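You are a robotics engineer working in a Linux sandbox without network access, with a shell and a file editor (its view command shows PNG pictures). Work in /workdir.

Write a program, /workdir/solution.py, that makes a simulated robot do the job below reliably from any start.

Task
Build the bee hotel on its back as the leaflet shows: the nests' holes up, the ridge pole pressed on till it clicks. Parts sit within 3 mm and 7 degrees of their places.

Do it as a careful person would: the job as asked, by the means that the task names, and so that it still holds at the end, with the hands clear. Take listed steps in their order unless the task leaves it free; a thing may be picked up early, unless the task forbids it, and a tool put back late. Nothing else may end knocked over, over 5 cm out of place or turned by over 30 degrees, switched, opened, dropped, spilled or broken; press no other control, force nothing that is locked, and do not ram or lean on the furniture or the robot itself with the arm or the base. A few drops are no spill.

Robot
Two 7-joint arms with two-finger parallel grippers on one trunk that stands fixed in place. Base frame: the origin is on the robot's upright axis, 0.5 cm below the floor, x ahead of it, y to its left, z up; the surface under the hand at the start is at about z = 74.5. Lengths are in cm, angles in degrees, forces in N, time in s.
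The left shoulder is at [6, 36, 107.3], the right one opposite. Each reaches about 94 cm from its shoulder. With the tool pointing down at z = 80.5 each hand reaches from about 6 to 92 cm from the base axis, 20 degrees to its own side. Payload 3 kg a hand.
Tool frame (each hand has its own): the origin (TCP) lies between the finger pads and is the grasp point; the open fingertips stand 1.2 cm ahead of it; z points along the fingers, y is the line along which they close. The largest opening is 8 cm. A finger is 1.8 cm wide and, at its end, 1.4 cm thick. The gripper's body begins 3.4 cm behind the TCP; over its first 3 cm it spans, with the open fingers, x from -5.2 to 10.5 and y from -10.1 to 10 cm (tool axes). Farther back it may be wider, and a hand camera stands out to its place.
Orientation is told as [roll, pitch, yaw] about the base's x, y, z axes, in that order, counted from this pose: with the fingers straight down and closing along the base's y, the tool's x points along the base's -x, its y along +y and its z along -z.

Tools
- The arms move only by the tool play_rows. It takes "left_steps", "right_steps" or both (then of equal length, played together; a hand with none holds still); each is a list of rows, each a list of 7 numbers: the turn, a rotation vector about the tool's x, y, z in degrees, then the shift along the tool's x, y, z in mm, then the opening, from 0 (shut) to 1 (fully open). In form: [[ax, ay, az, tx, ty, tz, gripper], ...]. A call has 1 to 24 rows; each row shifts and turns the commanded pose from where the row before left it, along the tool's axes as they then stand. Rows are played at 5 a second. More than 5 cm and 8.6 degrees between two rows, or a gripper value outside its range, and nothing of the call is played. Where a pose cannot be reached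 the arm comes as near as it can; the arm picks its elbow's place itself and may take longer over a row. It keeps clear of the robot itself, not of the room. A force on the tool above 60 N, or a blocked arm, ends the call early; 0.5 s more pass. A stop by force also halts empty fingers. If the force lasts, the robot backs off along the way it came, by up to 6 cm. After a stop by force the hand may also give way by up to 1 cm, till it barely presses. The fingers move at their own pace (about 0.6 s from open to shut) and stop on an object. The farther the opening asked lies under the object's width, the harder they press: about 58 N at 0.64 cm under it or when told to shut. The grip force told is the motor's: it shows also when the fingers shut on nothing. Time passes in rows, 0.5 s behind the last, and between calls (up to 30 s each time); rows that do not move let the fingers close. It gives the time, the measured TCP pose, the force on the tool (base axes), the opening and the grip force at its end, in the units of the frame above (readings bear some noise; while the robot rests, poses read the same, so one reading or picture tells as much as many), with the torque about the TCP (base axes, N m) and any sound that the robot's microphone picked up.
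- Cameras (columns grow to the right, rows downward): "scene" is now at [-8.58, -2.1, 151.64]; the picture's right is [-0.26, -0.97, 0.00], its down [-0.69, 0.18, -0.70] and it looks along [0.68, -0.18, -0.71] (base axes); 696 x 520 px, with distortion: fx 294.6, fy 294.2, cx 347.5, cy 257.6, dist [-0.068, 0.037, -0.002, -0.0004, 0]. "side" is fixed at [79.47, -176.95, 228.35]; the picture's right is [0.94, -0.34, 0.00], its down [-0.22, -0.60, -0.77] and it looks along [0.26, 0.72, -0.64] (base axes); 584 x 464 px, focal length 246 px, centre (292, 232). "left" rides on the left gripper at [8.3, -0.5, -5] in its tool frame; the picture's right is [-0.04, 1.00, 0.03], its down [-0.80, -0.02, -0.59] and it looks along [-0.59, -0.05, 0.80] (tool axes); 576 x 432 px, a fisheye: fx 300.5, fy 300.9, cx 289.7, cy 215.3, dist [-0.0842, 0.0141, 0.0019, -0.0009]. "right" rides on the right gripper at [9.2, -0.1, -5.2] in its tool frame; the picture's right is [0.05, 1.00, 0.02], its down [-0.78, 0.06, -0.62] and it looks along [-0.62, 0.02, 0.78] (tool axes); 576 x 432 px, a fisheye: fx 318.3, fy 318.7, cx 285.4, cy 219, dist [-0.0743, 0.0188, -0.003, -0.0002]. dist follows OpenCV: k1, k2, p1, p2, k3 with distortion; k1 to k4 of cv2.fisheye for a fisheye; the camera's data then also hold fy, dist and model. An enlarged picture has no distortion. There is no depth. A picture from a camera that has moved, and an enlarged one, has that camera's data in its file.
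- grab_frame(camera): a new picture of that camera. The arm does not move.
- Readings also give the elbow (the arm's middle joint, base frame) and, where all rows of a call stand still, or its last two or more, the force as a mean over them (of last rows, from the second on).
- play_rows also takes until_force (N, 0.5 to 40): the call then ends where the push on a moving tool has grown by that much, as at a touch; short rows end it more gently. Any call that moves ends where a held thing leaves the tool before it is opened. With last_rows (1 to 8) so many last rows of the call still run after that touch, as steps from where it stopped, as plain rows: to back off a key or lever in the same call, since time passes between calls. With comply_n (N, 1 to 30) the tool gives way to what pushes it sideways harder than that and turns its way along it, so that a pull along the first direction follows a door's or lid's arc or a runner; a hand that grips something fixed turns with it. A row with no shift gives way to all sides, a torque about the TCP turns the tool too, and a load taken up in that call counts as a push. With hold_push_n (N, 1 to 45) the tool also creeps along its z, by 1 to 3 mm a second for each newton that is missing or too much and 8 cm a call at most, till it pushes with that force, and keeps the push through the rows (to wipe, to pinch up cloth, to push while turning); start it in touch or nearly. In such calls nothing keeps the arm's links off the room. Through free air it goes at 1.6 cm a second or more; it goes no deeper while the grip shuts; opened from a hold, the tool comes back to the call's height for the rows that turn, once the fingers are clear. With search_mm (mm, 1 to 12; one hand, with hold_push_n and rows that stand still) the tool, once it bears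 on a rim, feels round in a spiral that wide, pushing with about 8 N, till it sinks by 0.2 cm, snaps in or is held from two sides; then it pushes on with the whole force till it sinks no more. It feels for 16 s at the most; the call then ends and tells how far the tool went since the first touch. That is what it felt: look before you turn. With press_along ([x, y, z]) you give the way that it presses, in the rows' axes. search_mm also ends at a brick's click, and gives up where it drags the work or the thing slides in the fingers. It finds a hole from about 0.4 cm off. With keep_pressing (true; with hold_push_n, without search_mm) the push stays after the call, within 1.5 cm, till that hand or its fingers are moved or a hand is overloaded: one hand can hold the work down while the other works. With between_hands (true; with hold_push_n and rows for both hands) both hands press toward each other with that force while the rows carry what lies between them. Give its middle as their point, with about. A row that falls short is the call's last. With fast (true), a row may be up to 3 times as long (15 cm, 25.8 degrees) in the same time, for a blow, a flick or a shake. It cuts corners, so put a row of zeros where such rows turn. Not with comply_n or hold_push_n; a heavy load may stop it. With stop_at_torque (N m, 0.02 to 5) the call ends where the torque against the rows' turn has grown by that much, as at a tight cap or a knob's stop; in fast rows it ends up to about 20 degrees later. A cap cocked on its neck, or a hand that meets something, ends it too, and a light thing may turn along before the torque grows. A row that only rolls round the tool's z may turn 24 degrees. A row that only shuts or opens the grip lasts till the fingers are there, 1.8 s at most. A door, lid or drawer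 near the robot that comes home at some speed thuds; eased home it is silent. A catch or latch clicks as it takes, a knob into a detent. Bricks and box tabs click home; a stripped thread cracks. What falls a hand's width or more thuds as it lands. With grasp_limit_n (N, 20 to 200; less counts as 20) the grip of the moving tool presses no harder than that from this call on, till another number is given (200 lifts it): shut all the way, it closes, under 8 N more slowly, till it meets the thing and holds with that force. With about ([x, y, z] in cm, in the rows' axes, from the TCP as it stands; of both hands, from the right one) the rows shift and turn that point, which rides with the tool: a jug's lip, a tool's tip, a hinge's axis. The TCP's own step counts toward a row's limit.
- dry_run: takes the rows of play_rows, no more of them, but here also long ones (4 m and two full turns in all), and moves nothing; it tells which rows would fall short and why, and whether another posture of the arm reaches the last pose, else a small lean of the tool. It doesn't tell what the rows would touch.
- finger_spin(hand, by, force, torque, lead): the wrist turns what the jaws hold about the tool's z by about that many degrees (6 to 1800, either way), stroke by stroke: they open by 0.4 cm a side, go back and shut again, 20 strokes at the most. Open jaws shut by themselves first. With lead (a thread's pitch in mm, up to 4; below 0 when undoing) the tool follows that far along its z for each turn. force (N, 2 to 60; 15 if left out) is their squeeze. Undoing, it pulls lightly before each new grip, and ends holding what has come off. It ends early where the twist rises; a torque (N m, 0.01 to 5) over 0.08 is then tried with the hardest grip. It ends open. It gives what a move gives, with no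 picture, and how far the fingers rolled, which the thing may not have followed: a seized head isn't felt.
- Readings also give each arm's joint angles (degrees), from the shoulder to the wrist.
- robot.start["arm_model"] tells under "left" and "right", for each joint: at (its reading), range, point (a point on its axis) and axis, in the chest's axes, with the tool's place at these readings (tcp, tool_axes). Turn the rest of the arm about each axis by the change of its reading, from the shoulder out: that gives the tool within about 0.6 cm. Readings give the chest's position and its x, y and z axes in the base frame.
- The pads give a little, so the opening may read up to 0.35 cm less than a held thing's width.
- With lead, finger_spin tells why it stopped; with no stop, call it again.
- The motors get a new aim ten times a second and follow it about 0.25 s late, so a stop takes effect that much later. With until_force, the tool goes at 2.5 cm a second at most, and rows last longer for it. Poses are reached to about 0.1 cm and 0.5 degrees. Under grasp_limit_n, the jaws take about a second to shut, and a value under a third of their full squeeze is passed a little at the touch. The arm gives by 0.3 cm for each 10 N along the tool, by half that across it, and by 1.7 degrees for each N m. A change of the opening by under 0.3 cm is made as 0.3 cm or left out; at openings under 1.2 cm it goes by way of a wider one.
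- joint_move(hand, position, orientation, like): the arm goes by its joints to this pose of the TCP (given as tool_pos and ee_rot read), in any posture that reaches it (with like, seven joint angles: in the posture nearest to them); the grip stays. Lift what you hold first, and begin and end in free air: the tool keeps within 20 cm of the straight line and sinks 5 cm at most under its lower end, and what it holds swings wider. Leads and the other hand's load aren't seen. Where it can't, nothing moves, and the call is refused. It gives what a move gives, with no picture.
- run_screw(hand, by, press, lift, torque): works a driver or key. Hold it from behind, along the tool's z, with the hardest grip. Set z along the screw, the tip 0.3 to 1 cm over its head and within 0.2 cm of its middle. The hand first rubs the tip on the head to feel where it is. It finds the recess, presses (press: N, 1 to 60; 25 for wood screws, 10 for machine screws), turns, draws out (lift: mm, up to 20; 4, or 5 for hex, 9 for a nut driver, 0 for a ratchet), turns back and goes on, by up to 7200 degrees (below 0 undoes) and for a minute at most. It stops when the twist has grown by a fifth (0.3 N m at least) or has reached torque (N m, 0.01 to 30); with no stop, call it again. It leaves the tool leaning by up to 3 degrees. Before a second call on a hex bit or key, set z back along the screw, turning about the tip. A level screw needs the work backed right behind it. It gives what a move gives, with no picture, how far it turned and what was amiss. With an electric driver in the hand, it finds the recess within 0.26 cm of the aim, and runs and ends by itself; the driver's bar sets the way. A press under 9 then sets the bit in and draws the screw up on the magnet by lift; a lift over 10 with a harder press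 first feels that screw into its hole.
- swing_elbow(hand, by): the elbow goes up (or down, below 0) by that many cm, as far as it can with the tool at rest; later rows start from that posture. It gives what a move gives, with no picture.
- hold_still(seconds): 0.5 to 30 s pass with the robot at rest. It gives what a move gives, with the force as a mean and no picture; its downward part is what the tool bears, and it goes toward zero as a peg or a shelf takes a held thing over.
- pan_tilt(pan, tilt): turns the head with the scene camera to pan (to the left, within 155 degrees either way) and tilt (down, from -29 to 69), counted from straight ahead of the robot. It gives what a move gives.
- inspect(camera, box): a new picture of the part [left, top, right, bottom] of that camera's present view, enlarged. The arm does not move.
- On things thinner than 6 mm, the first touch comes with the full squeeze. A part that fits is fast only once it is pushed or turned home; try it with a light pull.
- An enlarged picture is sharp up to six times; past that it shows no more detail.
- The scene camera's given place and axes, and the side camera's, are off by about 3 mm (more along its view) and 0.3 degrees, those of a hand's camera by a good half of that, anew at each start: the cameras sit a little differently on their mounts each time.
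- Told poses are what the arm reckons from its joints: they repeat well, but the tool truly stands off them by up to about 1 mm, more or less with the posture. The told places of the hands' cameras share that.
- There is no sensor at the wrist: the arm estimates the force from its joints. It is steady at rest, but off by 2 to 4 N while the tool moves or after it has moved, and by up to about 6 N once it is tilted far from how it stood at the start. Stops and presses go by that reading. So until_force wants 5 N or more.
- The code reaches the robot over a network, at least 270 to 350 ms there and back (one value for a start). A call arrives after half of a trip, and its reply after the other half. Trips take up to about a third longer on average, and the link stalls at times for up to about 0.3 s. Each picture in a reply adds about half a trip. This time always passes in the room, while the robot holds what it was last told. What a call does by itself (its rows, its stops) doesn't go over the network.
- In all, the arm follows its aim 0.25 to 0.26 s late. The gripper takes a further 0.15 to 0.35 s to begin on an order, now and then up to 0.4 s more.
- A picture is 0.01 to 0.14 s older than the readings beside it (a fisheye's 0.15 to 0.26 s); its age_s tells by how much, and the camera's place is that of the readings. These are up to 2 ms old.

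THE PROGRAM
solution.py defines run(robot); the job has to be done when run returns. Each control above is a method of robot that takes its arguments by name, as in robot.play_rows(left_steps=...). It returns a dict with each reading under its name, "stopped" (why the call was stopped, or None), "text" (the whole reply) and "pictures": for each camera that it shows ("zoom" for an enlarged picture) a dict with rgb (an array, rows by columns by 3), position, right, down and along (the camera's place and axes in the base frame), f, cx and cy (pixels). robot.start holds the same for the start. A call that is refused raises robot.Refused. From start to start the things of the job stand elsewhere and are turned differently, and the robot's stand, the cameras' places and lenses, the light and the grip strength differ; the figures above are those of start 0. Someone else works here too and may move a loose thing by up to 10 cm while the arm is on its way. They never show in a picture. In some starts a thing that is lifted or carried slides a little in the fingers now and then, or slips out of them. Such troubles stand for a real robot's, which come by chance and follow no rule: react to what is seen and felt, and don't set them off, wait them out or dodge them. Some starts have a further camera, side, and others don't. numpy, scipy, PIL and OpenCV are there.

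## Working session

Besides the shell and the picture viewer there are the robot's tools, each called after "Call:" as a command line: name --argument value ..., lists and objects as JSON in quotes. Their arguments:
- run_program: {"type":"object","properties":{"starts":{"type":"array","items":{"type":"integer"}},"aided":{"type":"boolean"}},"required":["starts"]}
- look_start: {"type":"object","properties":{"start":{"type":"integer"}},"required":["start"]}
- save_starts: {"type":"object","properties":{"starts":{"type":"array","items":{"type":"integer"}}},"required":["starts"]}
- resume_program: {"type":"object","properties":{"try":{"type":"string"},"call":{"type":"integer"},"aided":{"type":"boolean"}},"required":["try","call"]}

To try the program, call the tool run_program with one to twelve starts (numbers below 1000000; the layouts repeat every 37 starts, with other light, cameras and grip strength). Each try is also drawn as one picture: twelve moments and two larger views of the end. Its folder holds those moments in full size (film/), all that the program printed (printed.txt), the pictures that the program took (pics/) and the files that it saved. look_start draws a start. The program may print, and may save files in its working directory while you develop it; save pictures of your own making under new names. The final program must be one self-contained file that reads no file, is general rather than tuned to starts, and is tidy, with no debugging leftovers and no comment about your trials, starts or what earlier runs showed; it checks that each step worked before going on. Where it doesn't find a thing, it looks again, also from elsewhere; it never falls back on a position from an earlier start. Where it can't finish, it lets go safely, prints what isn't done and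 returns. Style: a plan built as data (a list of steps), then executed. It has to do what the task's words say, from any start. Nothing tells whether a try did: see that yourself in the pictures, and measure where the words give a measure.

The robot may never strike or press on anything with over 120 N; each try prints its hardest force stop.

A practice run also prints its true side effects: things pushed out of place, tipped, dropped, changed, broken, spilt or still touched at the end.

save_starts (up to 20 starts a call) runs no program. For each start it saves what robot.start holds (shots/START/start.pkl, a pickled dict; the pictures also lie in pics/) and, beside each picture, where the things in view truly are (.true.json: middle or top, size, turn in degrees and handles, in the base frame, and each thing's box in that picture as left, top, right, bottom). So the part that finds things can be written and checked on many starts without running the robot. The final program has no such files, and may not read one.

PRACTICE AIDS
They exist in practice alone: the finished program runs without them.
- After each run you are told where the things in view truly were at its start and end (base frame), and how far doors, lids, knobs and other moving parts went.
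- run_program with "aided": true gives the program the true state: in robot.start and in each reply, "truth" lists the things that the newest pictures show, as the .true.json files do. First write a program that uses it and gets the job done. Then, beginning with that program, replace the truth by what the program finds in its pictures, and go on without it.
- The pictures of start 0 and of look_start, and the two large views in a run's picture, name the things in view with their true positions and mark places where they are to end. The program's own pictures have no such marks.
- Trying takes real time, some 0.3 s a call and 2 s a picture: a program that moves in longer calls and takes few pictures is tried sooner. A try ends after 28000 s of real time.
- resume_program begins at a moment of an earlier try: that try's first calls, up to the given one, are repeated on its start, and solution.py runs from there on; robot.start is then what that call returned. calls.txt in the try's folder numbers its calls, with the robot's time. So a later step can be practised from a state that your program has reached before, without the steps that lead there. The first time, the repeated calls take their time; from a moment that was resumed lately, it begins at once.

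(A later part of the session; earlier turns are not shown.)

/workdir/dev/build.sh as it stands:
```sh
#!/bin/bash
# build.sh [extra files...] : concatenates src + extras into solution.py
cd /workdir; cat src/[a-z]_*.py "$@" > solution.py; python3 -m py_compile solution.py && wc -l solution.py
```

```bash
cd /workdir; dev/build.sh; sed -n 1,520p solution.py
```

```text
2273 solution.py
"""Builds the bee hotel on its back, step by step as the leaflet shows.

PLAN lists the steps and Builder carries them out.  Every part is found by fitting its model to
the hand cameras' pictures, and is checked in its seat before the next one is fetched.  Lengths are
in cm, angles in degrees, and a pose is a 4 x 4 matrix in the base frame unless it is named otherwise.
"""
import contextlib
import copy
import functools
import itertools
from collections import namedtuple

import cv2
import numpy as np
from scipy import fft, ndimage
from scipy.spatial import ConvexHull, cKDTree
from scipy.spatial.transform import Rotation

# ---------------------------------------------------------------------------- poses

X, Y, Z = np.eye(3)


def unit(v):
    v = np.asarray(v, float)
    return v / np.maximum(np.linalg.norm(v, axis=-1, keepdims=True), 1e-9)


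def pose(position=(0, 0, 0), axes=np.eye(3)):
    matrix = np.eye(4)
    matrix[:3, :3], matrix[:3, 3] = axes, position
    return matrix


def turn(rotvec):
    return pose(axes=cv2.Rodrigues(np.radians(rotvec))[0])


def flat_pose(x, y, z, yaw=0.0):
    return pose((x, y, z)) @ turn(Z * yaw)


def inverse(matrix):
    return pose(-matrix[:3, :3].T @ matrix[:3, 3], matrix[:3, :3].T)


def apply(matrix, points):
    return np.asarray(points, float) @ matrix[:3, :3].T + matrix[:3, 3]


def shifted(matrix, by):
    return pose(by) @ matrix


def scaled(matrix, factor):
    return pose(matrix[:3, 3] * factor, matrix[:3, :3])


def turn_between(a, b):
    """The rotation vector from pose a to pose b, in a's axes."""
    return Rotation.from_matrix(a[:3, :3].T @ b[:3, :3]).as_rotvec(degrees=True)


def angle_between(a, b):
    return np.degrees(np.arccos(np.clip((np.sum(a[:3, :3] * b[:3, :3]) - 1) / 2, -1, 1)))


def gap(a, b):
    return np.linalg.norm(a[:3, 3] - b[:3, 3])


def heading(v):
    return np.degrees(np.arctan2(v[1], v[0]))


def wrap(angle, period=360.0):
    return (angle + period / 2) % period - period / 2


def ring(radius, count, centre=(0, 0)):
    angles = np.radians(360 * np.arange(count) / count)
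    return np.add(centre, radius * np.c_[np.cos(angles), np.sin(angles)])


def stack(*layers):
    """The corners of a solid, from (outline, height) pairs."""
    return np.vstack([np.c_[outline, np.full(len(outline), z)] for outline, z in layers])


def box(x, y, z):
    return np.array(list(itertools.product(x, y, z)), float)


def rectangle(half_x, half_y, centre=(0, 0)):
    return np.add(centre, [(-half_x, -half_y), (half_x, -half_y), (half_x, half_y), (-half_x, half_y)])


def along(a, b, spacing):
    count = max(1, int(round(np.linalg.norm(b - a) / spacing)))
    return a + (b - a) * ((np.arange(count) + 0.5) / count)[:, None]


# ---------------------------------------------------------------------------- the kit's parts
# Sizes are for a kit of scale 1; the scale of the kit at hand is measured.  A part's origin is
# the middle of its underside.  The shell's is under the middle of its box, with y to the ridge.

FLOOR, RIM, PEG_TOP = 1.4, 5.8, 4.0
OUTER, INNER, GROOVE = 8.1, 6.9, 7.31
PITCH, SLOT = 4.8, 0.66
DIVIDER = (14.5, 0.6, 4.4)
NEST = (3.96, 3.96, 6.4)
NEST_TIPS = (0, 0, NEST[2] - 1.8)
GABLE = (14.4, 4.1, 4.4)
ROOF = (11.0, 1.4, 7.5)
POLE = (2.2, 2.2, 8.3)
GABLE_PEG, GABLE_BORE = (2.6, 9.42), -0.81
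ROOF_MIDDLE, ROOF_BORE, ROOF_SLOPE = (5.845, 10.46), 3.2, 32.0
RIDGE_PEG, POLE_BORE = 13.74, 0.42
PLATE_TIP, EAVE = 15.11, 10.9
RACK_FLOOR, RACK_TOP = 0.8, 2.4
LEAFLET = (14.5, 42.0, 27.0)


# A way to stand or lie on the table: the outline that then shows from above, its height, and where to grip.
Rest = namedtuple("Rest", "pose outline height period clamps")
# A place to grip a part: the point between the fingertips, the heading of the jaws' line, the width, and
# by how much more the jaws open.  One that costs ROUGH or more serves only to fetch the part to a better
# place; where the jaws stand askew (a rotation vector), the part swings round by that much as they shut.
# One that costs SHOVE is a place a gap behind the part, from which the fingers can push it.
PICK_GAP, NARROW_GAP, SHOVE_GAP = 1.4, 0.7, 1.5
ROUGH, SHOVE = 4.0, 20.0
Clamp = namedtuple("Clamp", "tips yaw width cost askew slack", defaults=[0.0, np.zeros(3), PICK_GAP])


def askew(clamps, axis, angles):
    return [clamp._replace(cost=max(clamp.cost, ROUGH) + angle / 30, askew=axis * angle * way,
                           slack=PICK_GAP + max(angle / 18, angle / 7 - 4))
            for clamp in clamps for angle in angles for way in (-1, 1)]


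def lying_clamps(skin):
    """Jaws that stand askew have to meet the part far enough from its end to swing it round."""
    length, width, _ = np.ptp(skin, axis=0)

    def tips(share, bite=1.1):
        heights = skin[np.abs(skin[:, 0] - share * length) < 0.5, 2]
        return share * length, 0, max(0.15, (heights.min() + heights.max()) / 2 - bite)

    clamps = [Clamp(tips(x), 90, width) for x in (0, -0.25, 0.25)]
    clamps += [Clamp(tips(x, 0.5), 90, width, 2.0, slack=NARROW_GAP) for x in (0, -0.25, 0.25)]
    clamps += [Clamp(tips(x), 90, width, 1.5) if length > 10 else Clamp(tips(x), 90, width, ROUGH + 2, slack=NARROW_GAP)
               for x in (-0.37, 0.37)]
    clamps += [Clamp(tips(0), 0, length, ROUGH + 1)] * bool(length < 7)
    for x, angle in itertools.product(np.linspace(-0.36, 0.36, 7), (15, 30, 38, 45, 57)):
        lever = apply(turn(Z * angle), ((0.5 - abs(x)) * length, width / 2, 0))[0]
        if lever > 0.2 and width + angle / 10 < 8:
            clamps += askew([Clamp(tips(x), 90, width, ROUGH + 6 * max(0, 1.4 - lever))], Z, [angle])
    return clamps + [Clamp((end * (length / 2 + 3.2), y, 0.4), yaw, 0.0, SHOVE + abs(y) + abs(yaw) / 30)
                     for end in (-1, 1) for y, yaw in ((0, 0), (-0.4, 0), (0.4, 0), (0, -30), (0, 30))]


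def border(polygon):
    """Points round a counter-clockwise polygon, each with the normal that points inward."""
    return np.array([(point, unit(b - a)[::-1] * (-1, 1))
                     for a, b in zip(polygon, np.roll(polygon, -1, axis=0)) for point in along(a, b, 0.25)])


class Shape:
    """A union of convex solids, with the edges a camera can see of it and points on its skin."""

    def __init__(self, size, colour, period, clamps=()):
        self.size, self.colour, self.period, self.clamps = np.array(size), colour, period, list(clamps)
        self.solids, self.corners = [], np.zeros((0, 3))
        self.edges = np.zeros((0, 4, 3))    # point, direction, and each side's normal times its width
        self.outline = np.zeros((0, 2, 2))  # the top face's border: point, and normal into the face
        self.skin = np.zeros((0, 3))
        self.mouths = np.zeros((0, 3))      # of the holes that tell one end from the other
        self.lying, self.twists = [], (0,)

    @property
    def upright(self):
        return Rest(np.eye(4), self.outline, self.size[2], self.period, self.clamps)

    @property
    def rests(self):
        return [self.upright, *self.lying]

    def add_solid(self, corners, shown=lambda points, directions: True, spacing=0.5):
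        planes = ConvexHull(corners).equations
        planes = planes[np.unique(planes.round(3) + 0.0, axis=0, return_index=True)[1]]
        on = np.abs(corners @ planes[:, :3].T + planes[:, 3]) < 2e-3
        edges = []
        for i, j in itertools.combinations(range(len(planes)), 2):
            ends = corners[on[:, i] & on[:, j]]
            if len(ends) == 2:
                way = unit(ends[1] - ends[0])
                sides = [planes[k, :3] * np.linalg.norm(np.cross(corners[on[:, k]] - ends[0], way), axis=1).max()
                         for k in (i, j)]
                edges += [(point, way, *sides) for point in along(*ends, 0.35)]
        edges = np.array(edges)
        edges = edges[shown(edges[:, 0], edges[:, 1]) & (self.depth(edges[:, 0]) > 0.01)]
        apart = (self.edges[:, 0] @ planes[:, :3].T + planes[:, 3]).max(axis=1) > 0.01
        self.edges = np.vstack([self.edges[apart], edges])
        grid = box(*(np.linspace(a, b, int((b - a) / spacing) + 2) for a, b in zip(corners.min(0), corners.max(0))))
        depths = grid @ planes[:, :3].T + planes[:, 3]
        skin = (grid - depths.max(1)[:, None] * planes[depths.argmax(1), :3])[np.abs(depths.max(1)) < spacing / 2]
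        skin = skin[(skin @ planes[:, :3].T + planes[:, 3]).max(axis=1) < 0.02]
        self.skin = np.vstack([self.skin, skin, corners])
        self.solids.append(planes)
        self.corners = np.vstack([self.corners, corners])

    def add_border(self, polygon, hole=False, drawn=True, sunk=0.0):
        """A border of the top face, counter-clockwise; drawn if it is not an edge of a solid already."""
        self.outline = np.vstack([self.outline, border(polygon) * [[1], [-1 if hole else 1]]])
        for point, (x, y) in border(polygon) if drawn else ():
            self.add_mark((*point, self.size[2] - sunk), (y, -x, 0), Z * min(1.0, np.ptp(polygon, axis=0).max()))

    def add_lying(self, tipped, twists=(0,), rounded=False):
        """A way to lie: turned by tipped, with the length along x, and by any of the twists about its own axis."""
        corners = apply(tipped, self.corners)
        low, high = corners.min(axis=0), corners.max(axis=0)
        laid = shifted(tipped, -np.r_[(low + high)[:2] / 2, low[2]])
        flat = apply(laid, self.corners)[:, :2].round(2)
        outline, height = border(flat[ConvexHull(flat).vertices]), (high - low)[2] / (2 if rounded else 1)
        self.twists, clamps = twists, lying_clamps(apply(laid, self.skin))
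        self.lying += [Rest(laid @ turn(Z * (twist + more)), outline, height, 180, clamps)
                       for more in range(0, 360, self.period) for twist in twists]

    def add_hole(self, centre, radius, sunk=0.0):
        self.add_border(ring(radius / np.cos(np.pi / 8), 8, centre), hole=True, sunk=sunk)
        self.mouths = np.vstack([self.mouths, (*centre, self.size[2])])

    def add_mark(self, point, direction, facing):
        """An edge that shows when its surface faces the camera; facing is as long as the feature is wide."""
        self.edges = np.vstack([self.edges, [(point, direction, facing, np.zeros(3))]])

    def joined(self, other, seat, drawn):
        """This shape with another one fixed to it, whose edges are drawn too or only hide."""
        whole = copy.copy(self)
        whole.solids = self.solids + [planes @ inverse(seat) for planes in other.solids]
        whole.corners = np.vstack([self.corners, apply(seat, other.corners)])
        if drawn:
            whole.edges = np.vstack([self.edges, other.edges @ seat[:3, :3].T + np.outer((1, 0, 0, 0), seat[:3, 3])])
        return whole

    def depth(self, points):
        """Roughly how far the points lie outside the shape."""
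        depths = [(points @ planes[:, :3].T + planes[:, 3]).max(axis=1) for planes in self.solids]
        return np.min(depths, axis=0) if depths else np.ones(len(points))


def upright_only(points, directions):
    return np.abs(directions[:, 2]) > 0.99


def make_shell():
    shape = Shape((2 * OUTER, 2 * OUTER, RIM), "wood", 90)
    eave = PLATE_TIP - EAVE * np.tan(np.radians(ROOF_SLOPE))
    plate = [(0, PLATE_TIP), (EAVE, eave), (-EAVE, eave), (EAVE - 0.75, eave - 1.3), (0.75 - EAVE, eave - 1.3)]
    shape.add_solid(stack((plate, 0), (plate, FLOOR)), lambda p, d: p[:, 2] > 0.1)
    shape.add_solid(box((-OUTER, OUTER), (-OUTER, OUTER), (0, FLOOR)), lambda p, d: p[:, 2] > 0.1)
    for quarter in range(4):
        side = turn(Z * 90 * quarter)
        shape.add_solid(apply(side, box((-OUTER, OUTER), (GROOVE, OUTER), (FLOOR, RIM))))
        for span in between_slots(GROOVE):
            shape.add_solid(apply(side, box(span, (INNER, GROOVE), (FLOOR, RIM))),
                            lambda p, d: np.abs(p[:, :2]).max(axis=1) < INNER + 0.01)
        shape.clamps += [Clamp(apply(side, ((INNER + OUTER) / 2, y, RIM - 2)), 90 * quarter, OUTER - INNER, bool(y))
                         for y in (0, -PITCH, PITCH)]
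        behind = apply(side, (OUTER + SHOVE_GAP + 0.9, 1.5 * side[0, 0], RIM - 1.1))
        shape.clamps.append(Clamp(behind, 90 * quarter + 90, 6.0, SHOVE, slack=0.0))
    bores = [apply(roof_seat(side), [(x, 0, 0)])[0, :2] for side in (-1, 1) for x in (-ROOF_BORE, ROOF_BORE)]
    for peg in [(0, RIDGE_PEG), GABLE_PEG, (-GABLE_PEG[0], GABLE_PEG[1]), *bores]:
        shape.add_solid(stack((ring(0.31, 8, peg), FLOOR), (ring(0.31, 8, peg), PEG_TOP - 0.15)), upright_only)
    shape.add_border(rectangle(OUTER, OUTER), drawn=False)
    shape.add_border(rectangle(INNER, INNER), hole=True, drawn=False)
    return shape


def between_slots(end):
    near, far = (PITCH - SLOT) / 2, (PITCH + SLOT) / 2
    return (-end, -far), (-near, near), (far, end)


def board_clamps(size, aside, bites):
    return [Clamp((x, 0, size[2] - bite), 90, size[1], 2 * bool(x) + bites[0] - bite)
            for x in (0, -aside, aside) for bite in bites]


def make_divider(colour, slots_up):
    shape = Shape(DIVIDER, colour, 180, board_clamps(DIVIDER, PITCH, (1.5, 1.0)))
    end, half, height = DIVIDER[0] / 2, DIVIDER[1] / 2, DIVIDER[2]
    pieces = [((-end, end), [(0.1, 0.1, 0), (0, 0, 0.35), (0, 0, height / 2)])]
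    pieces += [(span, [(0, 0, height / 2), (0, 0, height - 0.4), (0.15, 0.1, height)]) for span in between_slots(end)]
    for (a, b), layers in pieces:
        outlines = [rectangle((b - a) / 2 - less_x, half - less_y, ((a + b) / 2, 0)) for less_x, less_y, _ in layers]
        shape.add_solid(stack(*zip(outlines, [z if slots_up else height - z for _, _, z in layers])))
    shape.add_border(rectangle(end - 0.1, half), drawn=False)
    shape.mouths = box((-PITCH / 2, PITCH / 2), [0], [height - 0.6 if slots_up else 0.6])
    shape.add_lying(turn(X * 90))
    return shape


def brim_clamps(yaws, width, aside):
    """Where room or reach is short, a nest is fetched by its brim, even a little off its middle."""
    return [Clamp(apply(turn(Z * yaw), (0, y, NEST[2] - 1.4)), yaw, width, ROUGH + 1 + 4 * abs(y),
                  slack=NARROW_GAP + 0.1)
            for yaw in yaws for y in (0, -aside, aside) if not y or yaw % 15 == 0]


def make_block():
    shape = Shape(NEST, "red", 180, [Clamp(NEST_TIPS, yaw, 4.0) for yaw in (0, 90)])
    shape.clamps += askew(shape.clamps, Z, [10, 20]) + brim_clamps((0, 90), 4.0, 1.2)
    body, face = rectangle(2.01, 2.01), rectangle(1.91, 1.91)
    shape.add_solid(stack((face, 0), (body, 0.11), (body, NEST[2] - 0.11), (face, NEST[2])))
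    shape.add_border(rectangle(1.97, 1.97), drawn=False)
    for x in (-0.9, 0.9):
        shape.add_border(rectangle(0.245, 1.3, (x, 0)), hole=True)
    shape.mouths = box((-0.9, 0.9), (-0.3, 0.3), [NEST[2]])
    shape.add_lying(turn(Y * 90), (0, 90))
    return shape


def round_clamps():
    return [Clamp(NEST_TIPS, yaw, 3.9) for yaw in range(15, 180, 30)] + brim_clamps(range(5, 180, 10), 3.9, 0.7)


def make_canes():
    shape = Shape(NEST, "straw", 60, round_clamps())
    body = ring(NEST[0] / 2, 12)
    shape.add_solid(stack((body, 0), (body, NEST[2])), upright_only)
    for centre in [(0, 0), *ring(0.795, 6), *ring(1.56, 12)]:
        shape.add_hole(centre, 0.22)
    strings = [NEST[2] * share + side for share in (0.25, 0.75) for side in (-0.155, 0.155)]
    for x, y in body:
        way = unit((-y, x, 0))
        shape.add_mark((x, y, 0), way, unit((x, y, -0.4)))
        shape.add_mark((x, y, NEST[2]), way, unit((x, y, -6)))
        for z, aside in itertools.product(strings, (-0.1, 0.1)):
            shape.add_mark((x, y, z) + aside * way, way, 0.2 * unit((x, y, 0)))
    shape.add_lying(turn(Y * 90) @ turn(Z * 15), (0, 30), rounded=True)
    return shape


def make_log():
    shape = Shape(NEST, "wood", 60, round_clamps())
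    body, face = ring(1.96, 24), ring(1.81, 24)
    shape.add_solid(stack((face, 0), (body, 0.13), (body, NEST[2] - 0.13), (face, NEST[2])),
                    lambda p, d: p[:, 2] < NEST[2] - 0.5)
    shape.add_border(face)
    for x, y in body:
        shape.add_mark((x, y, NEST[2] - 0.13), unit((-y, x, 0)), unit((x, y, -6)))
    shape.add_hole((0, 0), 0.34)
    for centre in ring(1.1, 6):
        shape.add_hole(centre, 0.26)
    shape.add_lying(turn(Y * 90), (0, 15, -15, 30), rounded=True)
    return shape


def make_gable():
    """Only the gable's middle has parallel faces; its slopes tend to squeeze it out of the jaws."""
    shape = Shape(GABLE, "yellow", 360, [Clamp((0, 0, GABLE[2] - 1.25), 90, GABLE[1])])
    deep = [Clamp((0, 0, GABLE[2] - 2.0), 90, GABLE[1], ROUGH)]
    brims = [Clamp((x, 0, GABLE[2] - 1.05), 90, GABLE[1], ROUGH + 1 + 2 * abs(x)) for x in (0, -0.9, 0.9)]
    slopes = [Clamp((side * x, y, GABLE[2] - 2.2), 90 - side * 15, width, 3 * ROUGH)
              for side in (-1, 1) for x, y, width in ((3.0, -0.75, 3.2), (5.7, -1.45, 1.7))]
    shape.clamps += brims + slopes + askew(deep + slopes, X, (14, 25))
    shape.clamps += askew(deep + brims, Z, (12, 24)) + askew(slopes, Z, (15, 30, 45))
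    end, half = GABLE[0] / 2, GABLE[1] / 2
    face = np.array([(-end, -half), (end, -half), (end, 0.38 - half), (0.78, half), (-0.78, half), (-end, 0.38 - half)])
    shape.add_solid(stack((face, 0), (face, GABLE[2])))
    shape.add_border(face, drawn=False)
    for x, y, radius in ((-GABLE_PEG[0], GABLE_BORE, 0.32), (GABLE_PEG[0], GABLE_BORE, 0.42), (0, -0.81, 0.35),
                         (0, 0.8, 0.35), (-1.3, 0, 0.25), (1.3, 0, 0.25), (-4.21, -1.21, 0.25), (4.21, -1.21, 0.25)):
        shape.add_hole((x, y), radius)
    for roll in (0, -150, 150):
        shape.add_lying(turn(X * 90) @ turn(Z * roll))
    return shape


def make_roof():
    shape = Shape(ROOF, "blue", 180, board_clamps(ROOF, ROOF_BORE, (1.6, 1.0)))
    face = rectangle(ROOF[0] / 2, ROOF[1] / 2)
    shape.add_solid(stack((face, 0), (face, ROOF[2])))
    shape.add_border(face, drawn=False)
    for x in (-ROOF_BORE, ROOF_BORE):
        shape.add_hole((x, 0), 0.35, sunk=0.12)
    shape.add_lying(turn(X * 90))
    return shape


def make_pole():
    shape = Shape(POLE, "red", 15, [Clamp((0, 0, POLE[2] - 1.7), yaw, POLE[0]) for yaw in range(0, 180, 30)])
    body = ring(POLE[0] / 2 + 0.01, 20)
    shape.add_solid(stack((body, 0), (body, POLE[2] - 0.24), (ring(POLE[0] / 2 - 0.24, 20), POLE[2])),
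                    lambda p, d: np.abs(p[:, 2] - POLE[2] + 0.24) > 0.01)
    shape.add_border(body, drawn=False)
    for x, y in ring(POLE_BORE, 12):
        shape.add_mark((x, y, 0), unit((-y, x, 0)), -Z)
    shape.mouths = stack((ring(0.12, 6), 0))
    shape.add_lying(turn(Y * 90), rounded=True)
    return shape


def make_cheeks(size):
    """The piece of a rack that holds a board of this size, in the board's frame."""
    shape = Shape((0.82 * size[0], size[1] + 4.4, RACK_TOP), "wood", 180)
    for side in (-1, 1):
        across = side * (size[1] / 2 + np.array([0.1, 2.2]))
        shape.add_solid(box(shape.size[0] * np.array([-0.5, 0.5]), across, (-RACK_FLOOR, RACK_TOP - RACK_FLOOR)))
    return shape


def make_leaflet():
    """The leaflet stands like a tent, with its origin at the foot of its face."""
    shape = Shape(LEAFLET, "white", 360)
    depth, width, height = LEAFLET
    corners = [(x, y, z) for x, z in ((0, 0), (depth, height), (1.5 * depth, 0)) for y in (-width / 2, width / 2)]
    shape.add_solid(np.array(corners), lambda p, d: p[:, 0] < depth + 0.01, spacing=1.2)
    return shape


def roof_seat(side):
    return flat_pose(side * ROOF_MIDDLE[0], ROOF_MIDDLE[1], FLOOR, -side * ROOF_SLOPE)


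def make_shapes():
    return {"shell": make_shell(), "white divider": make_divider("white", True),
            "green divider": make_divider("green", False), "nest block": make_block(),
            "cane bundle": make_canes(), "drilled log": make_log(), "gable block": make_gable(),
            "roof board": make_roof(), "ridge pole": make_pole(), "leaflet": make_leaflet()}


class Thing:
    """A shape somewhere in the room."""

    def __init__(self, kind, shape, at, scale):
        self.kind, self.shape, self.at, self.scale = kind, shape, at, scale
        self.seat = None    # where it sits in the shell's frame, once it is built in
        self.rack = None    # the piece of a rack that it was found in
        self.known_way_up = at[2, 2] > 0.7

    def copy(self, at):
        return Thing(self.kind, self.shape, at, self.scale)

    def flipped(self, angle=180):
        """The same thing end for end, which leaves its silhouette as it is."""
        middle = pose(Z * self.size[2] / 2)
        return self.copy(self.at @ middle @ turn(Y * angle) @ inverse(middle))

    def place(self, points):
        return apply(self.at, np.asarray(points) * self.scale)

    @property
    def size(self):
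        return self.shape.size * self.scale

    @property
    def middle(self):
        return self.place(Z * self.shape.size[2] / 2)

    @property
    def skin(self):
        return self.place(self.shape.skin)

    @property
    def resting(self):
        """Which of its ways to rest the thing is nearest to."""
        return int(np.argmax([rest.pose[2, :3] @ self.at[2, :3] for rest in self.shape.rests]))

    @property
    def rest(self):
        return self.shape.rests[self.resting]

    @property
    def stands(self):
        return self.resting == 0

    def depth(self, points):
        return self.shape.depth(apply(inverse(self.at), points) / self.scale)

    def hides(self, eye, points):
        """Which of the points this thing hides from the eye."""
        back = inverse(self.at)
        eye = apply(back, eye) / self.scale
        rays = apply(back, points) / self.scale - eye
        low, high = self.shape.corners.min(axis=0), self.shape.corners.max(axis=0)
        near = np.flatnonzero(pierced(np.c_[np.vstack([np.eye(3), -np.eye(3)]), np.r_[-high, low]], eye, rays))
        hidden = np.zeros(len(points), bool)
        if len(near):
            hidden[near] = np.any([pierced(planes, eye, rays[near]) for planes in self.shape.solids], axis=0)
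        return hidden


def pierced(planes, eye, rays):
    """Which of the stretches from the eye to eye + ray pass through a convex solid."""
    rates = rays @ planes[:, :3].T + 1e-12
    crossings = -(planes[:, :3] @ eye + planes[:, 3] + 0.01) / rates
    enter = np.where(rates < 0, crossings, 0).max(axis=1, initial=0)
    leave = np.where(rates > 0, crossings, 1).min(axis=1, initial=1)
    return enter < leave


# ---------------------------------------------------------------------------- pictures

COLOURS = {
    "red": lambda r, g, b: (r > 1.75 * g) & (r > 1.5 * b),
    "green": lambda r, g, b: (g > 1.2 * r) & (g > 1.03 * b),
    "blue": lambda r, g, b: (b > 1.4 * r) & (b > 1.12 * g),
    "yellow": lambda r, g, b: (g > 1.9 * b) & (g > 0.55 * r) & (g < 1.2 * r),
    "straw": lambda r, g, b: (g > 1.2 * b) & (g > 0.6 * r) & (g < 1.25 * r),
    "wood": lambda r, g, b: (r > 1.08 * b) & (r > 0.95 * g) & (r < 2.3 * g),
    "white": lambda r, g, b: (np.minimum(np.minimum(r, g), b) > np.maximum(0.7 * np.maximum(np.maximum(r, g), b), 70)),
}

# The mix of red, green and blue in which a colour stands out as light.
LIGHTS = {"red": (1.5, -1, 0), "green": (-0.5, 1.5, 0), "blue": (0, 0, 1), "white": (0, 0, 1),
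          **dict.fromkeys(("yellow", "straw", "wood"), (0.6, 0.4, 0))}

# How far a first guess may be off: along x, y, z (cm) and about them (degrees).
```

```bash
cd /workdir; sed -n 520,1020p solution.py
```

```text
# How far a first guess may be off: along x, y, z (cm) and about them (degrees).
STANDING = (0.25, 0.25, 0.08, 0.1, 0.1, 3.0)
LOOSELY = (0.2, 0.2, 0.2, 1.5, 1.5, 2.0)
ANYHOW = (0.3, 0.3, 0.4, 5.0, 5.0, 4.0)
LENS_PLAY = (0.18, 0.18, 0.35, 0.2, 0.2, 0.2)


def sample(image, pixels):
    """The image's values at pixels of any leading shape, interpolated."""
    flat = pixels.reshape(-1, 2).astype(np.float32)
    padded = np.pad(flat, ((0, -len(flat) % 1024 or 1024), (0, 0))).reshape(-1, 1024, 2)
    values = cv2.remap(image, padded, None, cv2.INTER_LINEAR, borderMode=cv2.BORDER_REPLICATE)
    return values.reshape(-1, *image.shape[2:])[:len(flat)].reshape(*pixels.shape[:-1], *image.shape[2:])


def slopes(image):
    return [cv2.Sobel(image, cv2.CV_32F, *order, scale=1 / 8) for order in ((1, 0), (0, 1))]


# Points on edges, where they show, their normals there, and how many pixels a cm along x, y or z pulls them that way.
Edges = namedtuple("Edges", "points pixels normals pulls weights")


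class View:
    """A picture from a hand's camera."""

    def __init__(self, picture, arm, tool, opening):
        self.picture, self.arm, self.tool, self.opening = picture, arm, tool, opening
        axes = Rotation.from_matrix(np.column_stack([picture[key] for key in ("right", "down", "along")]))
        self.mount = inverse(tool) @ pose(picture["position"], axes.as_matrix())
        self.image = cv2.GaussianBlur(np.asarray(picture["rgb"], np.float32), (0, 0), 0.8)
        self.slopes = slopes(np.log(self.image + 25))
        self.grain = 3 * float(np.percentile(np.linalg.norm(self.slopes[0][::3, ::3], axis=2), 40)) + 0.008

    def moved_to(self, tool):
        """The same camera at another tool pose, to tell where things would show."""
        other = copy.copy(self)
        other.tool = tool
        return other

    @property
    def camera(self):
        return self.tool @ self.mount @ self.arm.lens_fix

    @property
    def eye(self):
        return self.camera[:3, 3]

    def project(self, points):
        data = self.picture
        local = apply(inverse(self.camera), points)
        if data.get("model") == "fisheye":
            across = np.maximum(np.hypot(local[..., 0], local[..., 1]), 1e-9)
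            angle = np.minimum(np.arctan2(across, local[..., 2]), 1.45)
            factor = angle * np.polyval([*data["dist"][::-1], 1], angle ** 2) / across
        else:
            factor = 1 / np.maximum(local[..., 2], 0.1)
        return local[..., :2] * factor[..., None] * (data["f"], data.get("fy", data["f"])) + (data["cx"], data["cy"])

    def frames(self, pixels, margin=4):
        rows, columns = self.image.shape[:2]
        inside = np.all((pixels > margin) & (pixels < (columns - 1 - margin, rows - 1 - margin)), axis=-1)
        if self.picture.get("model") == "fisheye":
            centre = self.picture["cx"], self.picture["cy"]
            inside &= np.linalg.norm(pixels - centre, axis=-1) < 0.97 * self.picture["f"]
        return inside

    def sees(self, points, things):
        seen, eye = self.frames(self.project(points)), self.eye
        for thing in [Hand(self.tool, self.opening), *things]:
            seen[seen] = ~thing.hides(eye, points[seen])
        return seen

    def edges(self, thing, others):
        """The edges of a thing that should show here."""
        points, directions, side_a, side_b = thing.shape.edges.transpose(1, 0, 2)
        rays = apply(inverse(thing.at), self.eye) / thing.scale - points
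        per_cm = self.picture["f"] / np.sum(rays ** 2, axis=1)
        wide_a, wide_b = (np.sum(side * rays, axis=1) * per_cm for side in (side_a, side_b))
        mark = ~side_b.any(axis=1)
        crease = (np.minimum(wide_a, wide_b) > 4) & (np.sum(unit(side_a) * unit(side_b), axis=1) < 0.8)
        shows = np.where(mark, wide_a > 3, crease | (wide_a * wide_b < 0))
        shows &= np.abs(np.sum(unit(rays) * directions, axis=1)) < 0.97
        shows[shows] = self.sees(thing.place(points[shows]), [thing, *others])
        points, directions = thing.place(points[shows]), directions[shows] @ thing.at[:3, :3].T
        pixels = self.project(points)
        rates = (self.project(points[:, None] + 0.01 * np.eye(3)) - pixels[:, None]) / 0.01
        normals = unit(np.einsum("ij,ijk->ik", directions, rates))[:, ::-1] * (1, -1)
        pulls = np.einsum("ijk,ik->ij", rates, normals)
        return Edges(points, pixels, normals, pulls, np.where(crease[shows], 0.4, 1.0))

    def crossings(self, pixels, normals, width):
        """The edges that the picture has across each normal, by half pixels: offsets and clearness (0 to 1)."""
        steps = np.arange(-2 * width - 1, 2 * width + 2) / 2
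        dx, dy = (sample(slope, pixels[:, None] + steps[:, None] * normals[:, None]) for slope in self.slopes)
        nx, ny = normals.T[:, :, None, None].astype(np.float32)
        across, sideways = (np.sum(slope ** 2, axis=2) for slope in (nx * dx + ny * dy, nx * dy - ny * dx))
        before, here, after = across[:, :-2], across[:, 1:-1], across[:, 2:]
        peak = (here >= before) & (here > after)
        offsets = steps[1:-1] + peak * (before - after) / np.minimum(before - 2 * here + after, -1e-12) / 4
        outshone = ndimage.maximum_filter1d(here, 13, axis=1) - here
        return offsets, peak * here / (here + 6 * sideways[:, 1:-1] + 0.5 * outshone + self.grain ** 2)

    def stains(self, colour, things):
        """An image: 1 where a colour stands out as no shadow would, 0 where these things account for it, else -1."""
        shades = np.log(self.image + 15)
        shades -= cv2.resize(ndimage.median_filter(shades[::12, ::12], (21, 21, 1)), shades.shape[1::-1])
        odd = shades.max(axis=2) - np.minimum(shades.min(axis=2), 0) > 0.25
        odd &= (shades.max(axis=2) > -0.1) | (colour not in ("yellow", "straw", "white"))
        image = np.where(odd & COLOURS[colour](*(self.image + 2).transpose(2, 0, 1)), 1, -1).astype(np.float32)
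        for thing in things:
            if thing.shape.colour == colour or thing.kind == "leaflet":
                corners = self.project(thing.place(thing.shape.corners))
                cv2.fillConvexPoly(image, cv2.convexHull(corners.astype(np.int32)), 0)
        return cv2.GaussianBlur(image, (0, 0), 1.5)

    def plan_view(self, height, corner, cells, cell):
        """The picture laid flat on a level plane, and which of its cells are in sight."""
        x, y = np.meshgrid(*(corner[k] + cell * np.arange(cells[k]) for k in (0, 1)))
        points = np.dstack([x, y, np.full(x.shape, height)])
        pixels = self.project(points)
        blur = 0.4 * cell * self.picture["f"] / (self.eye[2] - height)
        return sample(cv2.GaussianBlur(self.image, (0, 0), blur), pixels), self.frames(pixels)


def nudge(step, frame):
    """The motion that shifts by step[:3] and turns by step[3:6] in a frame."""
    return frame @ pose(step[:3]) @ turn(step[3:6]) @ inverse(frame)


def levers(edges, frame):
    """How the edges' offsets in the picture change with a nudge in this frame."""
    moments = np.cross(edges.points - frame[:3, 3], edges.pulls)
    return np.c_[edges.pulls @ frame[:3, :3], np.radians(moments @ frame[:3, :3])]


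def coarse_step(rows, clear, weights, sigma):
    """The step that lays the most edges on the picture's, by a random search that narrows down."""
    dice, width = np.random.default_rng(0), clear.shape[1] // 4
    steps = np.vstack([np.zeros_like(sigma), dice.normal(size=(2500, len(sigma))) * sigma * 1.2])
    for blur in np.geomspace(max(1.0, width / 9), 1.0, 5):
        kernel = np.exp(-0.5 * (np.arange(-int(5 * blur), int(5 * blur) + 1) / (2 * blur)) ** 2)
        heights = ndimage.grey_dilation(clear, structure=kernel[None] - 1)
        columns = np.clip(np.rint(2 * (steps @ rows.T + width)).astype(int), 0, 4 * width)
        scores = heights[np.arange(len(rows)), columns] @ weights / weights.sum()
        scores -= 0.002 * np.sum((steps / sigma) ** 2, axis=1)
        best = steps[np.argsort(-scores)[:30]]
        scatter = dice.normal(size=(750, len(sigma))) * sigma * 2 * blur / width
        steps = np.vstack([best, np.repeat(best, 25, axis=0) + scatter])
    return best[0]


def fine_step(rows, offsets, clear, sigma, total):
    """The step that lays each edge on the nearest one in the picture, by weighted least squares."""
    spreads = np.hypot(0.5, 0.015 * np.linalg.norm(rows[:, :3], axis=1))[:, None]
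    step = np.zeros_like(sigma)
    for tolerance in (4, 3, 2, 1.5, 1.5):
        misses = (offsets - (rows @ step)[:, None]) / (tolerance * spreads)
        weights = clear / (3 * spreads) ** 2 / (1 + misses ** 2) ** 2
        nearest = np.arange(len(rows)), weights.argmax(axis=1)
        step = np.linalg.solve(rows.T * weights[nearest] @ rows + np.diag(sigma ** -2),
                               rows.T @ (weights * offsets)[nearest] - total / sigma ** 2)
    return step


def fit(thing, views, others=(), play=STANDING, frame=None, scale_play=0.0, lens=False, searches=1):
    """Moves a thing till its edges lie on those in the pictures; with lens, the camera on its bracket too."""
    frame = pose(thing.middle) if frame is None else frame
    sigma = np.maximum(np.r_[play, scale_play, np.multiply(LENS_PLAY, lens)], 1e-6)
    arm = views[0].arm
    total = lens * np.r_[np.zeros(7), arm.lens_fix[:3, 3], turn_between(np.eye(4), arm.lens_fix)]
    for coarse in [True] * searches + [False] * 2:
        traced = []
        for view in views:
            edges = view.edges(thing, others)
            if len(edges.points) >= 12:
                growth = np.sum(edges.pulls * (edges.points - thing.at[:3, 3]), axis=1)
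                traced.append((view, edges, np.c_[levers(edges, frame), growth, -levers(edges, view.camera)]))
        if not traced:
            return
        rows = np.vstack([rows for _, _, rows in traced])
        width = int(np.clip(3 * np.percentile(np.linalg.norm(rows * sigma, axis=1), 97), 5, 90)) if coarse else 5
        crossings = [view.crossings(edges.pixels, edges.normals, width) for view, edges, _ in traced]
        offsets, clear = map(np.vstack, zip(*crossings))
        weights = np.concatenate([edges.weights for _, edges, _ in traced])
        if coarse:
            some = slice(None, None, 1 + len(rows) // 260)
            step = coarse_step(rows[some], clear[some], weights[some], sigma)
        else:
            step = fine_step(rows, offsets, clear * weights[:, None], sigma, total)
        total += step
        thing.at = nudge(step, frame) @ thing.at
        thing.scale *= 1 + step[6]
        if lens:
            arm.lens_fix = arm.lens_fix @ nudge(step[7:], np.eye(4))


Match = namedtuple("Match", "edges colour share")


def match(thing, view, others=()):
    """The parts of a thing's edges and of its colour that a picture bears out, and the part in sight."""
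    edges = view.edges(thing, others)
    skin = thing.skin[::max(1, len(thing.shape.skin) // 700)]
    skin = skin[~thing.hides(view.eye, skin)]
    seen = view.sees(skin, others)
    if len(edges.points) < 12 or not seen.any():
        return Match(0.0, 0.0, 0.0)
    offsets, clear = view.crossings(edges.pixels, edges.normals, 4)
    slack = np.hypot(0.9, 0.04 * np.linalg.norm(edges.pulls, axis=1))
    found = np.any((np.abs(offsets) < slack[:, None]) & (clear > 0.4), axis=1)
    inward = np.clip((thing.middle - skin) @ thing.at[:3, :3], -0.25, 0.25) @ thing.at[:3, :3].T
    tinted = COLOURS[thing.shape.colour](*(sample(view.image, view.project((skin + inward)[seen])) + 2).T)
    return Match(np.average(found, weights=edges.weights), tinted.mean(), seen.mean())


def hole_shade(thing, view):
    """How much the spots where a thing's holes would be look like the face round them, from 0 to 1."""
    mouths, skin = thing.shape.mouths, thing.shape.skin
    face = skin[np.abs(skin[:, 2] - mouths[0, 2]) < 0.7] * (0.8, 0.8, 0) + Z * mouths[0, 2]
    spots = mouths + box((-0.1, 0, 0.1), (-0.1, 0, 0.1), np.linspace(-0.3, 0.3, 5))[:, None]
    face, spots = (np.log(sample(view.image, view.project(thing.place(points))) + 10) for points in (face, spots))
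    return np.exp(-np.abs(spots.mean(axis=1) - np.median(face, axis=0)).max())


def spot(shape, rest, view, foot, scales, area, count):
    """Where a part that rests this way may be, by its outline: (score, pose, scale), best first."""
    points, normals = (rest.outline @ (1, 1j)).T
    radius = np.abs(points).max()
    cell = 0.12 if radius < 3 else 0.2 if radius < 8 else 0.3
    cells = [fft.next_fast_len(int(length / cell)) for length in area[1] - area[0]]
    image, seen = view.plan_view(foot + rest.height * np.mean(scales), area[0], cells, cell)
    dx, dy = slopes(np.log(np.maximum(image @ np.float32(LIGHTS[shape.colour]), 0) + 12))
    tint = cv2.dilate(COLOURS[shape.colour](*(image + 2).transpose(2, 0, 1)).astype(np.uint8), np.ones((5, 5)))
    # Bark may be lighter or darker than the table, and squaring a slope drops its sign.
    power, faint = (2, 0.012) if shape.colour == "wood" and rest.pose[2, 2] < 0.5 else (1, 0.05)
    spectrum = fft.fft2((((dx + 1j * dy) / (np.hypot(dx, dy) + faint)) ** power * seen * tint).astype(np.complex64))
    best, choice = np.zeros(image.shape[:2], np.float32), np.zeros(image.shape[:2], int)
    trials = list(itertools.product(scales, np.arange(0, rest.period, np.degrees(1.6 * cell / radius))))
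    for index, (scale, yaw) in enumerate(trials):
        spin = np.exp(1j * np.radians(yaw))
        at = np.round(points * spin * scale / cell)
        template = np.zeros(spectrum.shape, np.complex64)
        np.add.at(template, (at.imag.astype(int), at.real.astype(int)), (normals * spin) ** power / len(points))
        score = fft.ifft2(spectrum * fft.fft2(template).conj()).real
        choice[score > best] = index
        best = np.maximum(best, score)
    spots = []
    while len(spots) < count and best.max() > 0.3:
        row, column = np.unravel_index(best.argmax(), best.shape)
        scale, yaw = trials[choice[row, column]]
        at = flat_pose(*(area[0] + cell * np.array([column, row])), foot, yaw) @ scaled(rest.pose, scale)
        spots.append((best[row, column], at, scale))
        taken = points * np.exp(1j * np.radians(yaw)) / cell + complex(column, row)
        cv2.fillConvexPoly(best, cv2.convexHull(np.c_[taken.real, taken.imag].astype(np.int32)), 0)
    return spots


def tumble(shape, scale, seed, stains):
    """The pose near a point in which a part covers most of the views' stains, by a random search that narrows down."""
    dice, hull, middle = np.random.default_rng(0), ConvexHull(shape.corners), shape.skin.mean(axis=0)
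    faces = (shape.corners - middle)[hull.simplices] * scale
    areas = np.linalg.norm(np.cross(faces[:, 1] - faces[:, 0], faces[:, 2] - faces[:, 0]), axis=1)
    picks = np.searchsorted(np.cumsum(areas), np.linspace(0, areas.sum(), 400, endpoint=False))
    points = np.einsum("ij,ijk->ik", dice.dirichlet((1, 1, 1), len(picks)), faces[picks])
    normals = hull.equations[picks, :3]
    turns, places = Rotation.from_quat(dice.normal(size=(3000, 4))), seed + dice.normal(size=(3000, 3))
    for spread, count in zip(np.geomspace(0.8, 0.06, 14), np.geomspace(60, 4, 14).astype(int)):
        axes = turns.as_matrix().transpose(0, 2, 1)
        scores = sum(np.mean(sample(image, view.project(points @ axes + places[:, None]))
                             * np.abs(normals @ axes @ unit(view.eye - seed)), axis=1)
                     for view, image in stains.items())
        best = np.resize(np.argsort(-scores)[:count], 700)
        steps = dice.normal(size=(len(best), 6)) * spread * (np.arange(len(best)) >= count)[:, None]
        turns = turns[best] * Rotation.from_rotvec(steps[:, 3:] * 4 / (shape.size.sum() - shape.size))
        places = places[best] + steps[:, :3]
    return pose(places[0], turns[0].as_matrix()) @ pose(-middle * scale)


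# ---------------------------------------------------------------------------- the arms

POINTING_DOWN = np.diag([-1.0, 1.0, -1.0, 1.0])
FINGERTIP = 1.2
FULL_OPENING = 8.0
SQUEEZE = 0.6    # the jaws press with full force when asked to shut by this much more
FLANGE, WRIST_OFFSET, WRIST_RADIUS = 20.7, 8.8, 6.5
FULL_STRETCH, EASY_STRETCH, LEAST_STRETCH = 71.6, 68.5, 27.0
ROLL_RANGE = 150
ELBOW_UP = [-38, -37, 0, 144, 0, 72, -38]    # joint angles with plenty of room on all sides


class Setback(Exception):
    """Something did not go as planned, and may go better from a fresh look."""

    def __init__(self, words, thing=None):
        super().__init__(words)
        self.thing = thing


class Lost(Setback):
    """A thing is not where it was last known to be."""


@functools.lru_cache(maxsize=64)
def hand_boxes(opening):
    """The fingers, the hand's body and the wrist as (low corner, high corner) in the tool frame."""
    half = opening / 2
    finger = [((-0.9, half, -0.55), (0.9, half + 1.4, FINGERTIP)),
              ((-1.0, half + 0.3, -1.3), (1.0, half + 1.95, -0.55)),
              ((-1.1, half + 0.8, -3.4), (1.1, half + 2.65, -1.3))]
    other = [((low[0], -high[1], low[2]), (high[0], -low[1], high[2])) for low, high in finger]
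    body = [((-2.3, -10.2, -10.5), (2.3, 10.2, -3.4)), ((-5.3, -2.0, -7.5), (-2.3, 2.0, -3.6)),
            ((2.3, -2.6, -10.0), (11.2, 2.6, -3.0)), ((-5.5, -5.5, -26.0), (5.5, 5.5, -10.0))]
    return np.array(finger + other + body)


class Hand:
    """The hand as something that hides things from a camera."""

    def __init__(self, tool, opening):
        self.tool, self.opening = tool, opening

    def hides(self, eye, points):
        eye = apply(inverse(self.tool), eye)
        rays = apply(inverse(self.tool), points) - eye
        sides = np.vstack([np.eye(3), -np.eye(3)])
        return np.any([pierced(np.c_[sides, np.r_[-high, low] - np.tile((0.05, 0.02, 0), 2)], eye, rays)
                       for low, high in hand_boxes(self.opening)[:7]], axis=0)


def lean_of(tool):
    """The rotation vector that tips a tool from straight down to where it points."""
    return unit(np.cross(-Z, tool[:3, 2])) * np.degrees(np.arccos(np.clip(-tool[2, 2], -1, 1)))


def points_down(tool):
    return tool[2, 2] < -0.55


def tool_pose(position, yaw=0.0, lean=(0, 0, 0)):
    return pose(position) @ turn(lean) @ turn(Z * yaw) @ POINTING_DOWN


class Arm:
    def __init__(self, robot, side):
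        self.robot, self.side, self.sign = robot, side, 1 if side == "left" else -1
        self.reply = robot.start
        self.shoulder = np.add(robot.start["chest position"], (6, 36 * self.sign, 0))
        self.asked = FULL_OPENING
        self.lens_fix = np.eye(4)
        self.load, self.grip = None, None    # the thing held, and how
        self.gauged, self.heard_click = False, False
        self.mishaps = []                    # poses that did not work out
        self.sight = self.look()

    def read(self, name):
        return np.array(self.reply[f"{self.side}_{name}"], float)

    @property
    def opening(self):
        return float(self.read("opening"))

    @property
    def tool(self):
        axes = Rotation.from_euler("xyz", self.read("ee_rot"), degrees=True).as_matrix()
        return pose(self.read("tool_pos"), axes) @ POINTING_DOWN

    def wound_up(self, by=60):
        """Whether the elbow has wandered so far round that the joints may run out of room."""
        angles = self.read("joint angles")
        return max(abs(angles[0]) - 40, abs(angles[2])) > by

    def outward(self, point):
        return unit((point - self.shoulder) * (1, 1, 0))

    def wrist(self, tool):
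        way, out = tool[:3, 2], self.outward(tool[:3, 3])
        return tool[:3, 3] - FLANGE * way - WRIST_OFFSET * unit(out - out @ way * way)

    def stretch(self, tool):
        return np.linalg.norm(self.wrist(tool) - self.shoulder)

    def roll(self, tool):
        """The hand's turn about its own axis, from the middle of its range."""
        yaw = heading(-(turn(-lean_of(tool)) @ tool)[:3, 0])
        return wrap(yaw - heading(self.outward(tool[:3, 3])) + 45 * self.sign)

    def reaches(self, tool, stretch=FULL_STRETCH):
        return LEAST_STRETCH < self.stretch(tool) < stretch and abs(self.roll(tool)) < ROLL_RANGE

    def bad_luck(self, tool):
        return sum(4.0 if angle_between(tool, other) < 10 else 1.0 for other in self.mishaps if gap(tool, other) < 10)

    def between(self, start, end, stride=4.0, swing=7.5):
        """Poses that lead from one pose to another, the way round that the wrist can turn."""
        first, last = (np.r_[tool[:3, 3], self.roll(tool) + heading(self.outward(tool[:3, 3])) - 45 * self.sign,
                             lean_of(tool)] for tool in (start, end))
        change = last - first
        count = int(max(np.linalg.norm(change[:3]) / stride, (abs(change[3]) + np.linalg.norm(change[4:])) / swing)) + 1
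        return [tool_pose(v[:3], v[3], v[4:]) for v in np.linspace(first, last, count + 1)[1:]]

    def rows(self, waypoints, **pace):
        poses = [self.tool]
        for waypoint in waypoints:
            poses += self.between(poses[-1], waypoint, **pace)
        return [[*turn_between(a, b).tolist(), *(10 * (inverse(a) @ b)[:3, 3]).tolist(), self.asked / FULL_OPENING]
                for a, b in zip(poses, poses[1:])]

    def play(self, rows, **options):
        """Plays the rows and lets the arm come to rest; tells whether all of them ran."""
        rows = rows + [[0.0] * 6 + [self.asked / FULL_OPENING]] * 2
        for first in range(0, len(rows), 24):
            self.reply = self.robot.play_rows(**{f"{self.side}_steps": rows[first:first + 24]}, **options)
            self.heard_click |= any(sound in str(self.reply.get("heard")) for sound in ("click", "snap"))
            if self.load:
                self.follow_load()
            if self.reply["stopped"]:
                return False
        return True

    def follow_load(self):
        load, empty = self.load, self.asked + 0.3 * min(SQUEEZE, self.grip.clamp.width)
        load.at = self.tool @ self.grip.hold
        if "left the tool" in str(self.reply["stopped"]) or self.opening < empty:
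            self.load = None
            raise Lost(f"the {load.kind} slipped out of the fingers", load)

    def move(self, *waypoints, stride=4.0):
        """Moves through free air."""
        for way in (waypoints, waypoints[-1:]):
            if not self.play(self.rows(way, stride=stride)):
                raise Setback(f"the {self.side} arm was stopped: {self.reply['stopped']}")
            if gap(self.tool, way[-1]) < 0.6 and angle_between(self.tool, way[-1]) < 3:
                return
            if gap(self.tool, way[-1]) > 5:
                break
        self.mishaps.append(waypoints[-1])
        raise Setback(f"the {self.side} arm fell short")

    def unwind(self, goal):
        """Goes by the joints to a pose that points down, with the elbow up."""
        with contextlib.suppress(self.robot.Refused):
            self.robot.joint_move(hand=self.side, position=goal[:3, 3].tolist(),
                                  orientation=[0, 0, float(heading(-goal[:3, 0]))], like=ELBOW_UP)
        self.play([])
        if gap(self.tool, goal) > 4:
            raise Setback(f"the {self.side} arm did not get out of the way")

    def settle(self, goal, within=0.07):
        """Moves a short way, and makes up for the play in the joints."""
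        for _ in range(3):
            if gap(self.tool, goal) > within or angle_between(self.tool, goal) > 6 * within:
                self.move(goal, stride=1.0)

    def feel(self, *waypoints, force=8.0, stride=0.5):
        """Moves till the tool meets something; tells whether it got there untouched."""
        return self.play(self.rows(waypoints, stride=stride), until_force=force)

    def rise(self, by):
        self.move(shifted(self.tool, Z * by), stride=1.0)

    def push_down(self, force, aside=(0, 0, 0), **options):
        row = [0.0] * 3 + (2.0 * np.dot(aside, self.tool[:3, :3])).tolist() + [self.asked / FULL_OPENING]
        self.play([row] * 5, hold_push_n=force, press_along=(-self.tool[2, :3]).tolist(), **options)

    def can_go(self, *waypoints):
        """Whether the robot itself finds these poses within reach."""
        rows = self.rows(waypoints, stride=25, swing=45)
        return len(rows) > 24 or "fall short" not in self.robot.dry_run(**{f"{self.side}_steps": rows})["text"]

    def open_to(self, opening):
        self.asked = float(np.clip(opening, 0, FULL_OPENING))
        self.play([])

    def look(self, points=None):
        """A picture from where the hand is: the whole view, or an enlargement round these points."""
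        if points is None:
            picture = self.robot.grab_frame(camera=self.side)["pictures"][self.side]
        else:
            pixels = self.sight.moved_to(self.tool).project(points)
            size = np.array(self.sight.image.shape[1::-1])
            half = np.clip(np.ptp(pixels, axis=0).max() / 2 + 8, 50, 180)
            middle = np.clip((pixels.min(axis=0) + pixels.max(axis=0)) / 2, half, size - 1 - half)
            window = np.r_[middle - half, middle + half].round().astype(int).tolist()
            picture = self.robot.inspect(camera=self.side, box=window)["pictures"]["zoom"]
        return View(picture, self, self.tool, self.opening)

    def aimed_at(self, point, distance, yaw, slant):
        """The tool pose from which the point shows clear of the fingers, seen so far off the vertical."""
        tool = tool_pose(point, yaw, (24 - slant) * turn(Z * yaw)[:3, 1])
        return tool @ pose(-self.sight.mount[:3, 3] - distance * turn(Y * -24)[:3, 2])


# ---------------------------------------------------------------------------- what is on the table

KIT = {"drilled log": 4, "cane bundle": 4, "nest block": 1, "gable block": 1, "roof board": 2,
       "green divider": 2, "white divider": 2, "ridge pole": 1}
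RACKED = ("white divider", "green divider", "roof board")
NESTS = ("drilled log", "cane bundle", "nest block")
USUAL_TABLE = 74.3    # only a first guess: the height is measured along with the shell
WORK_AREA = np.array([(32.0, -84.0), (102.0, 76.0)])
```

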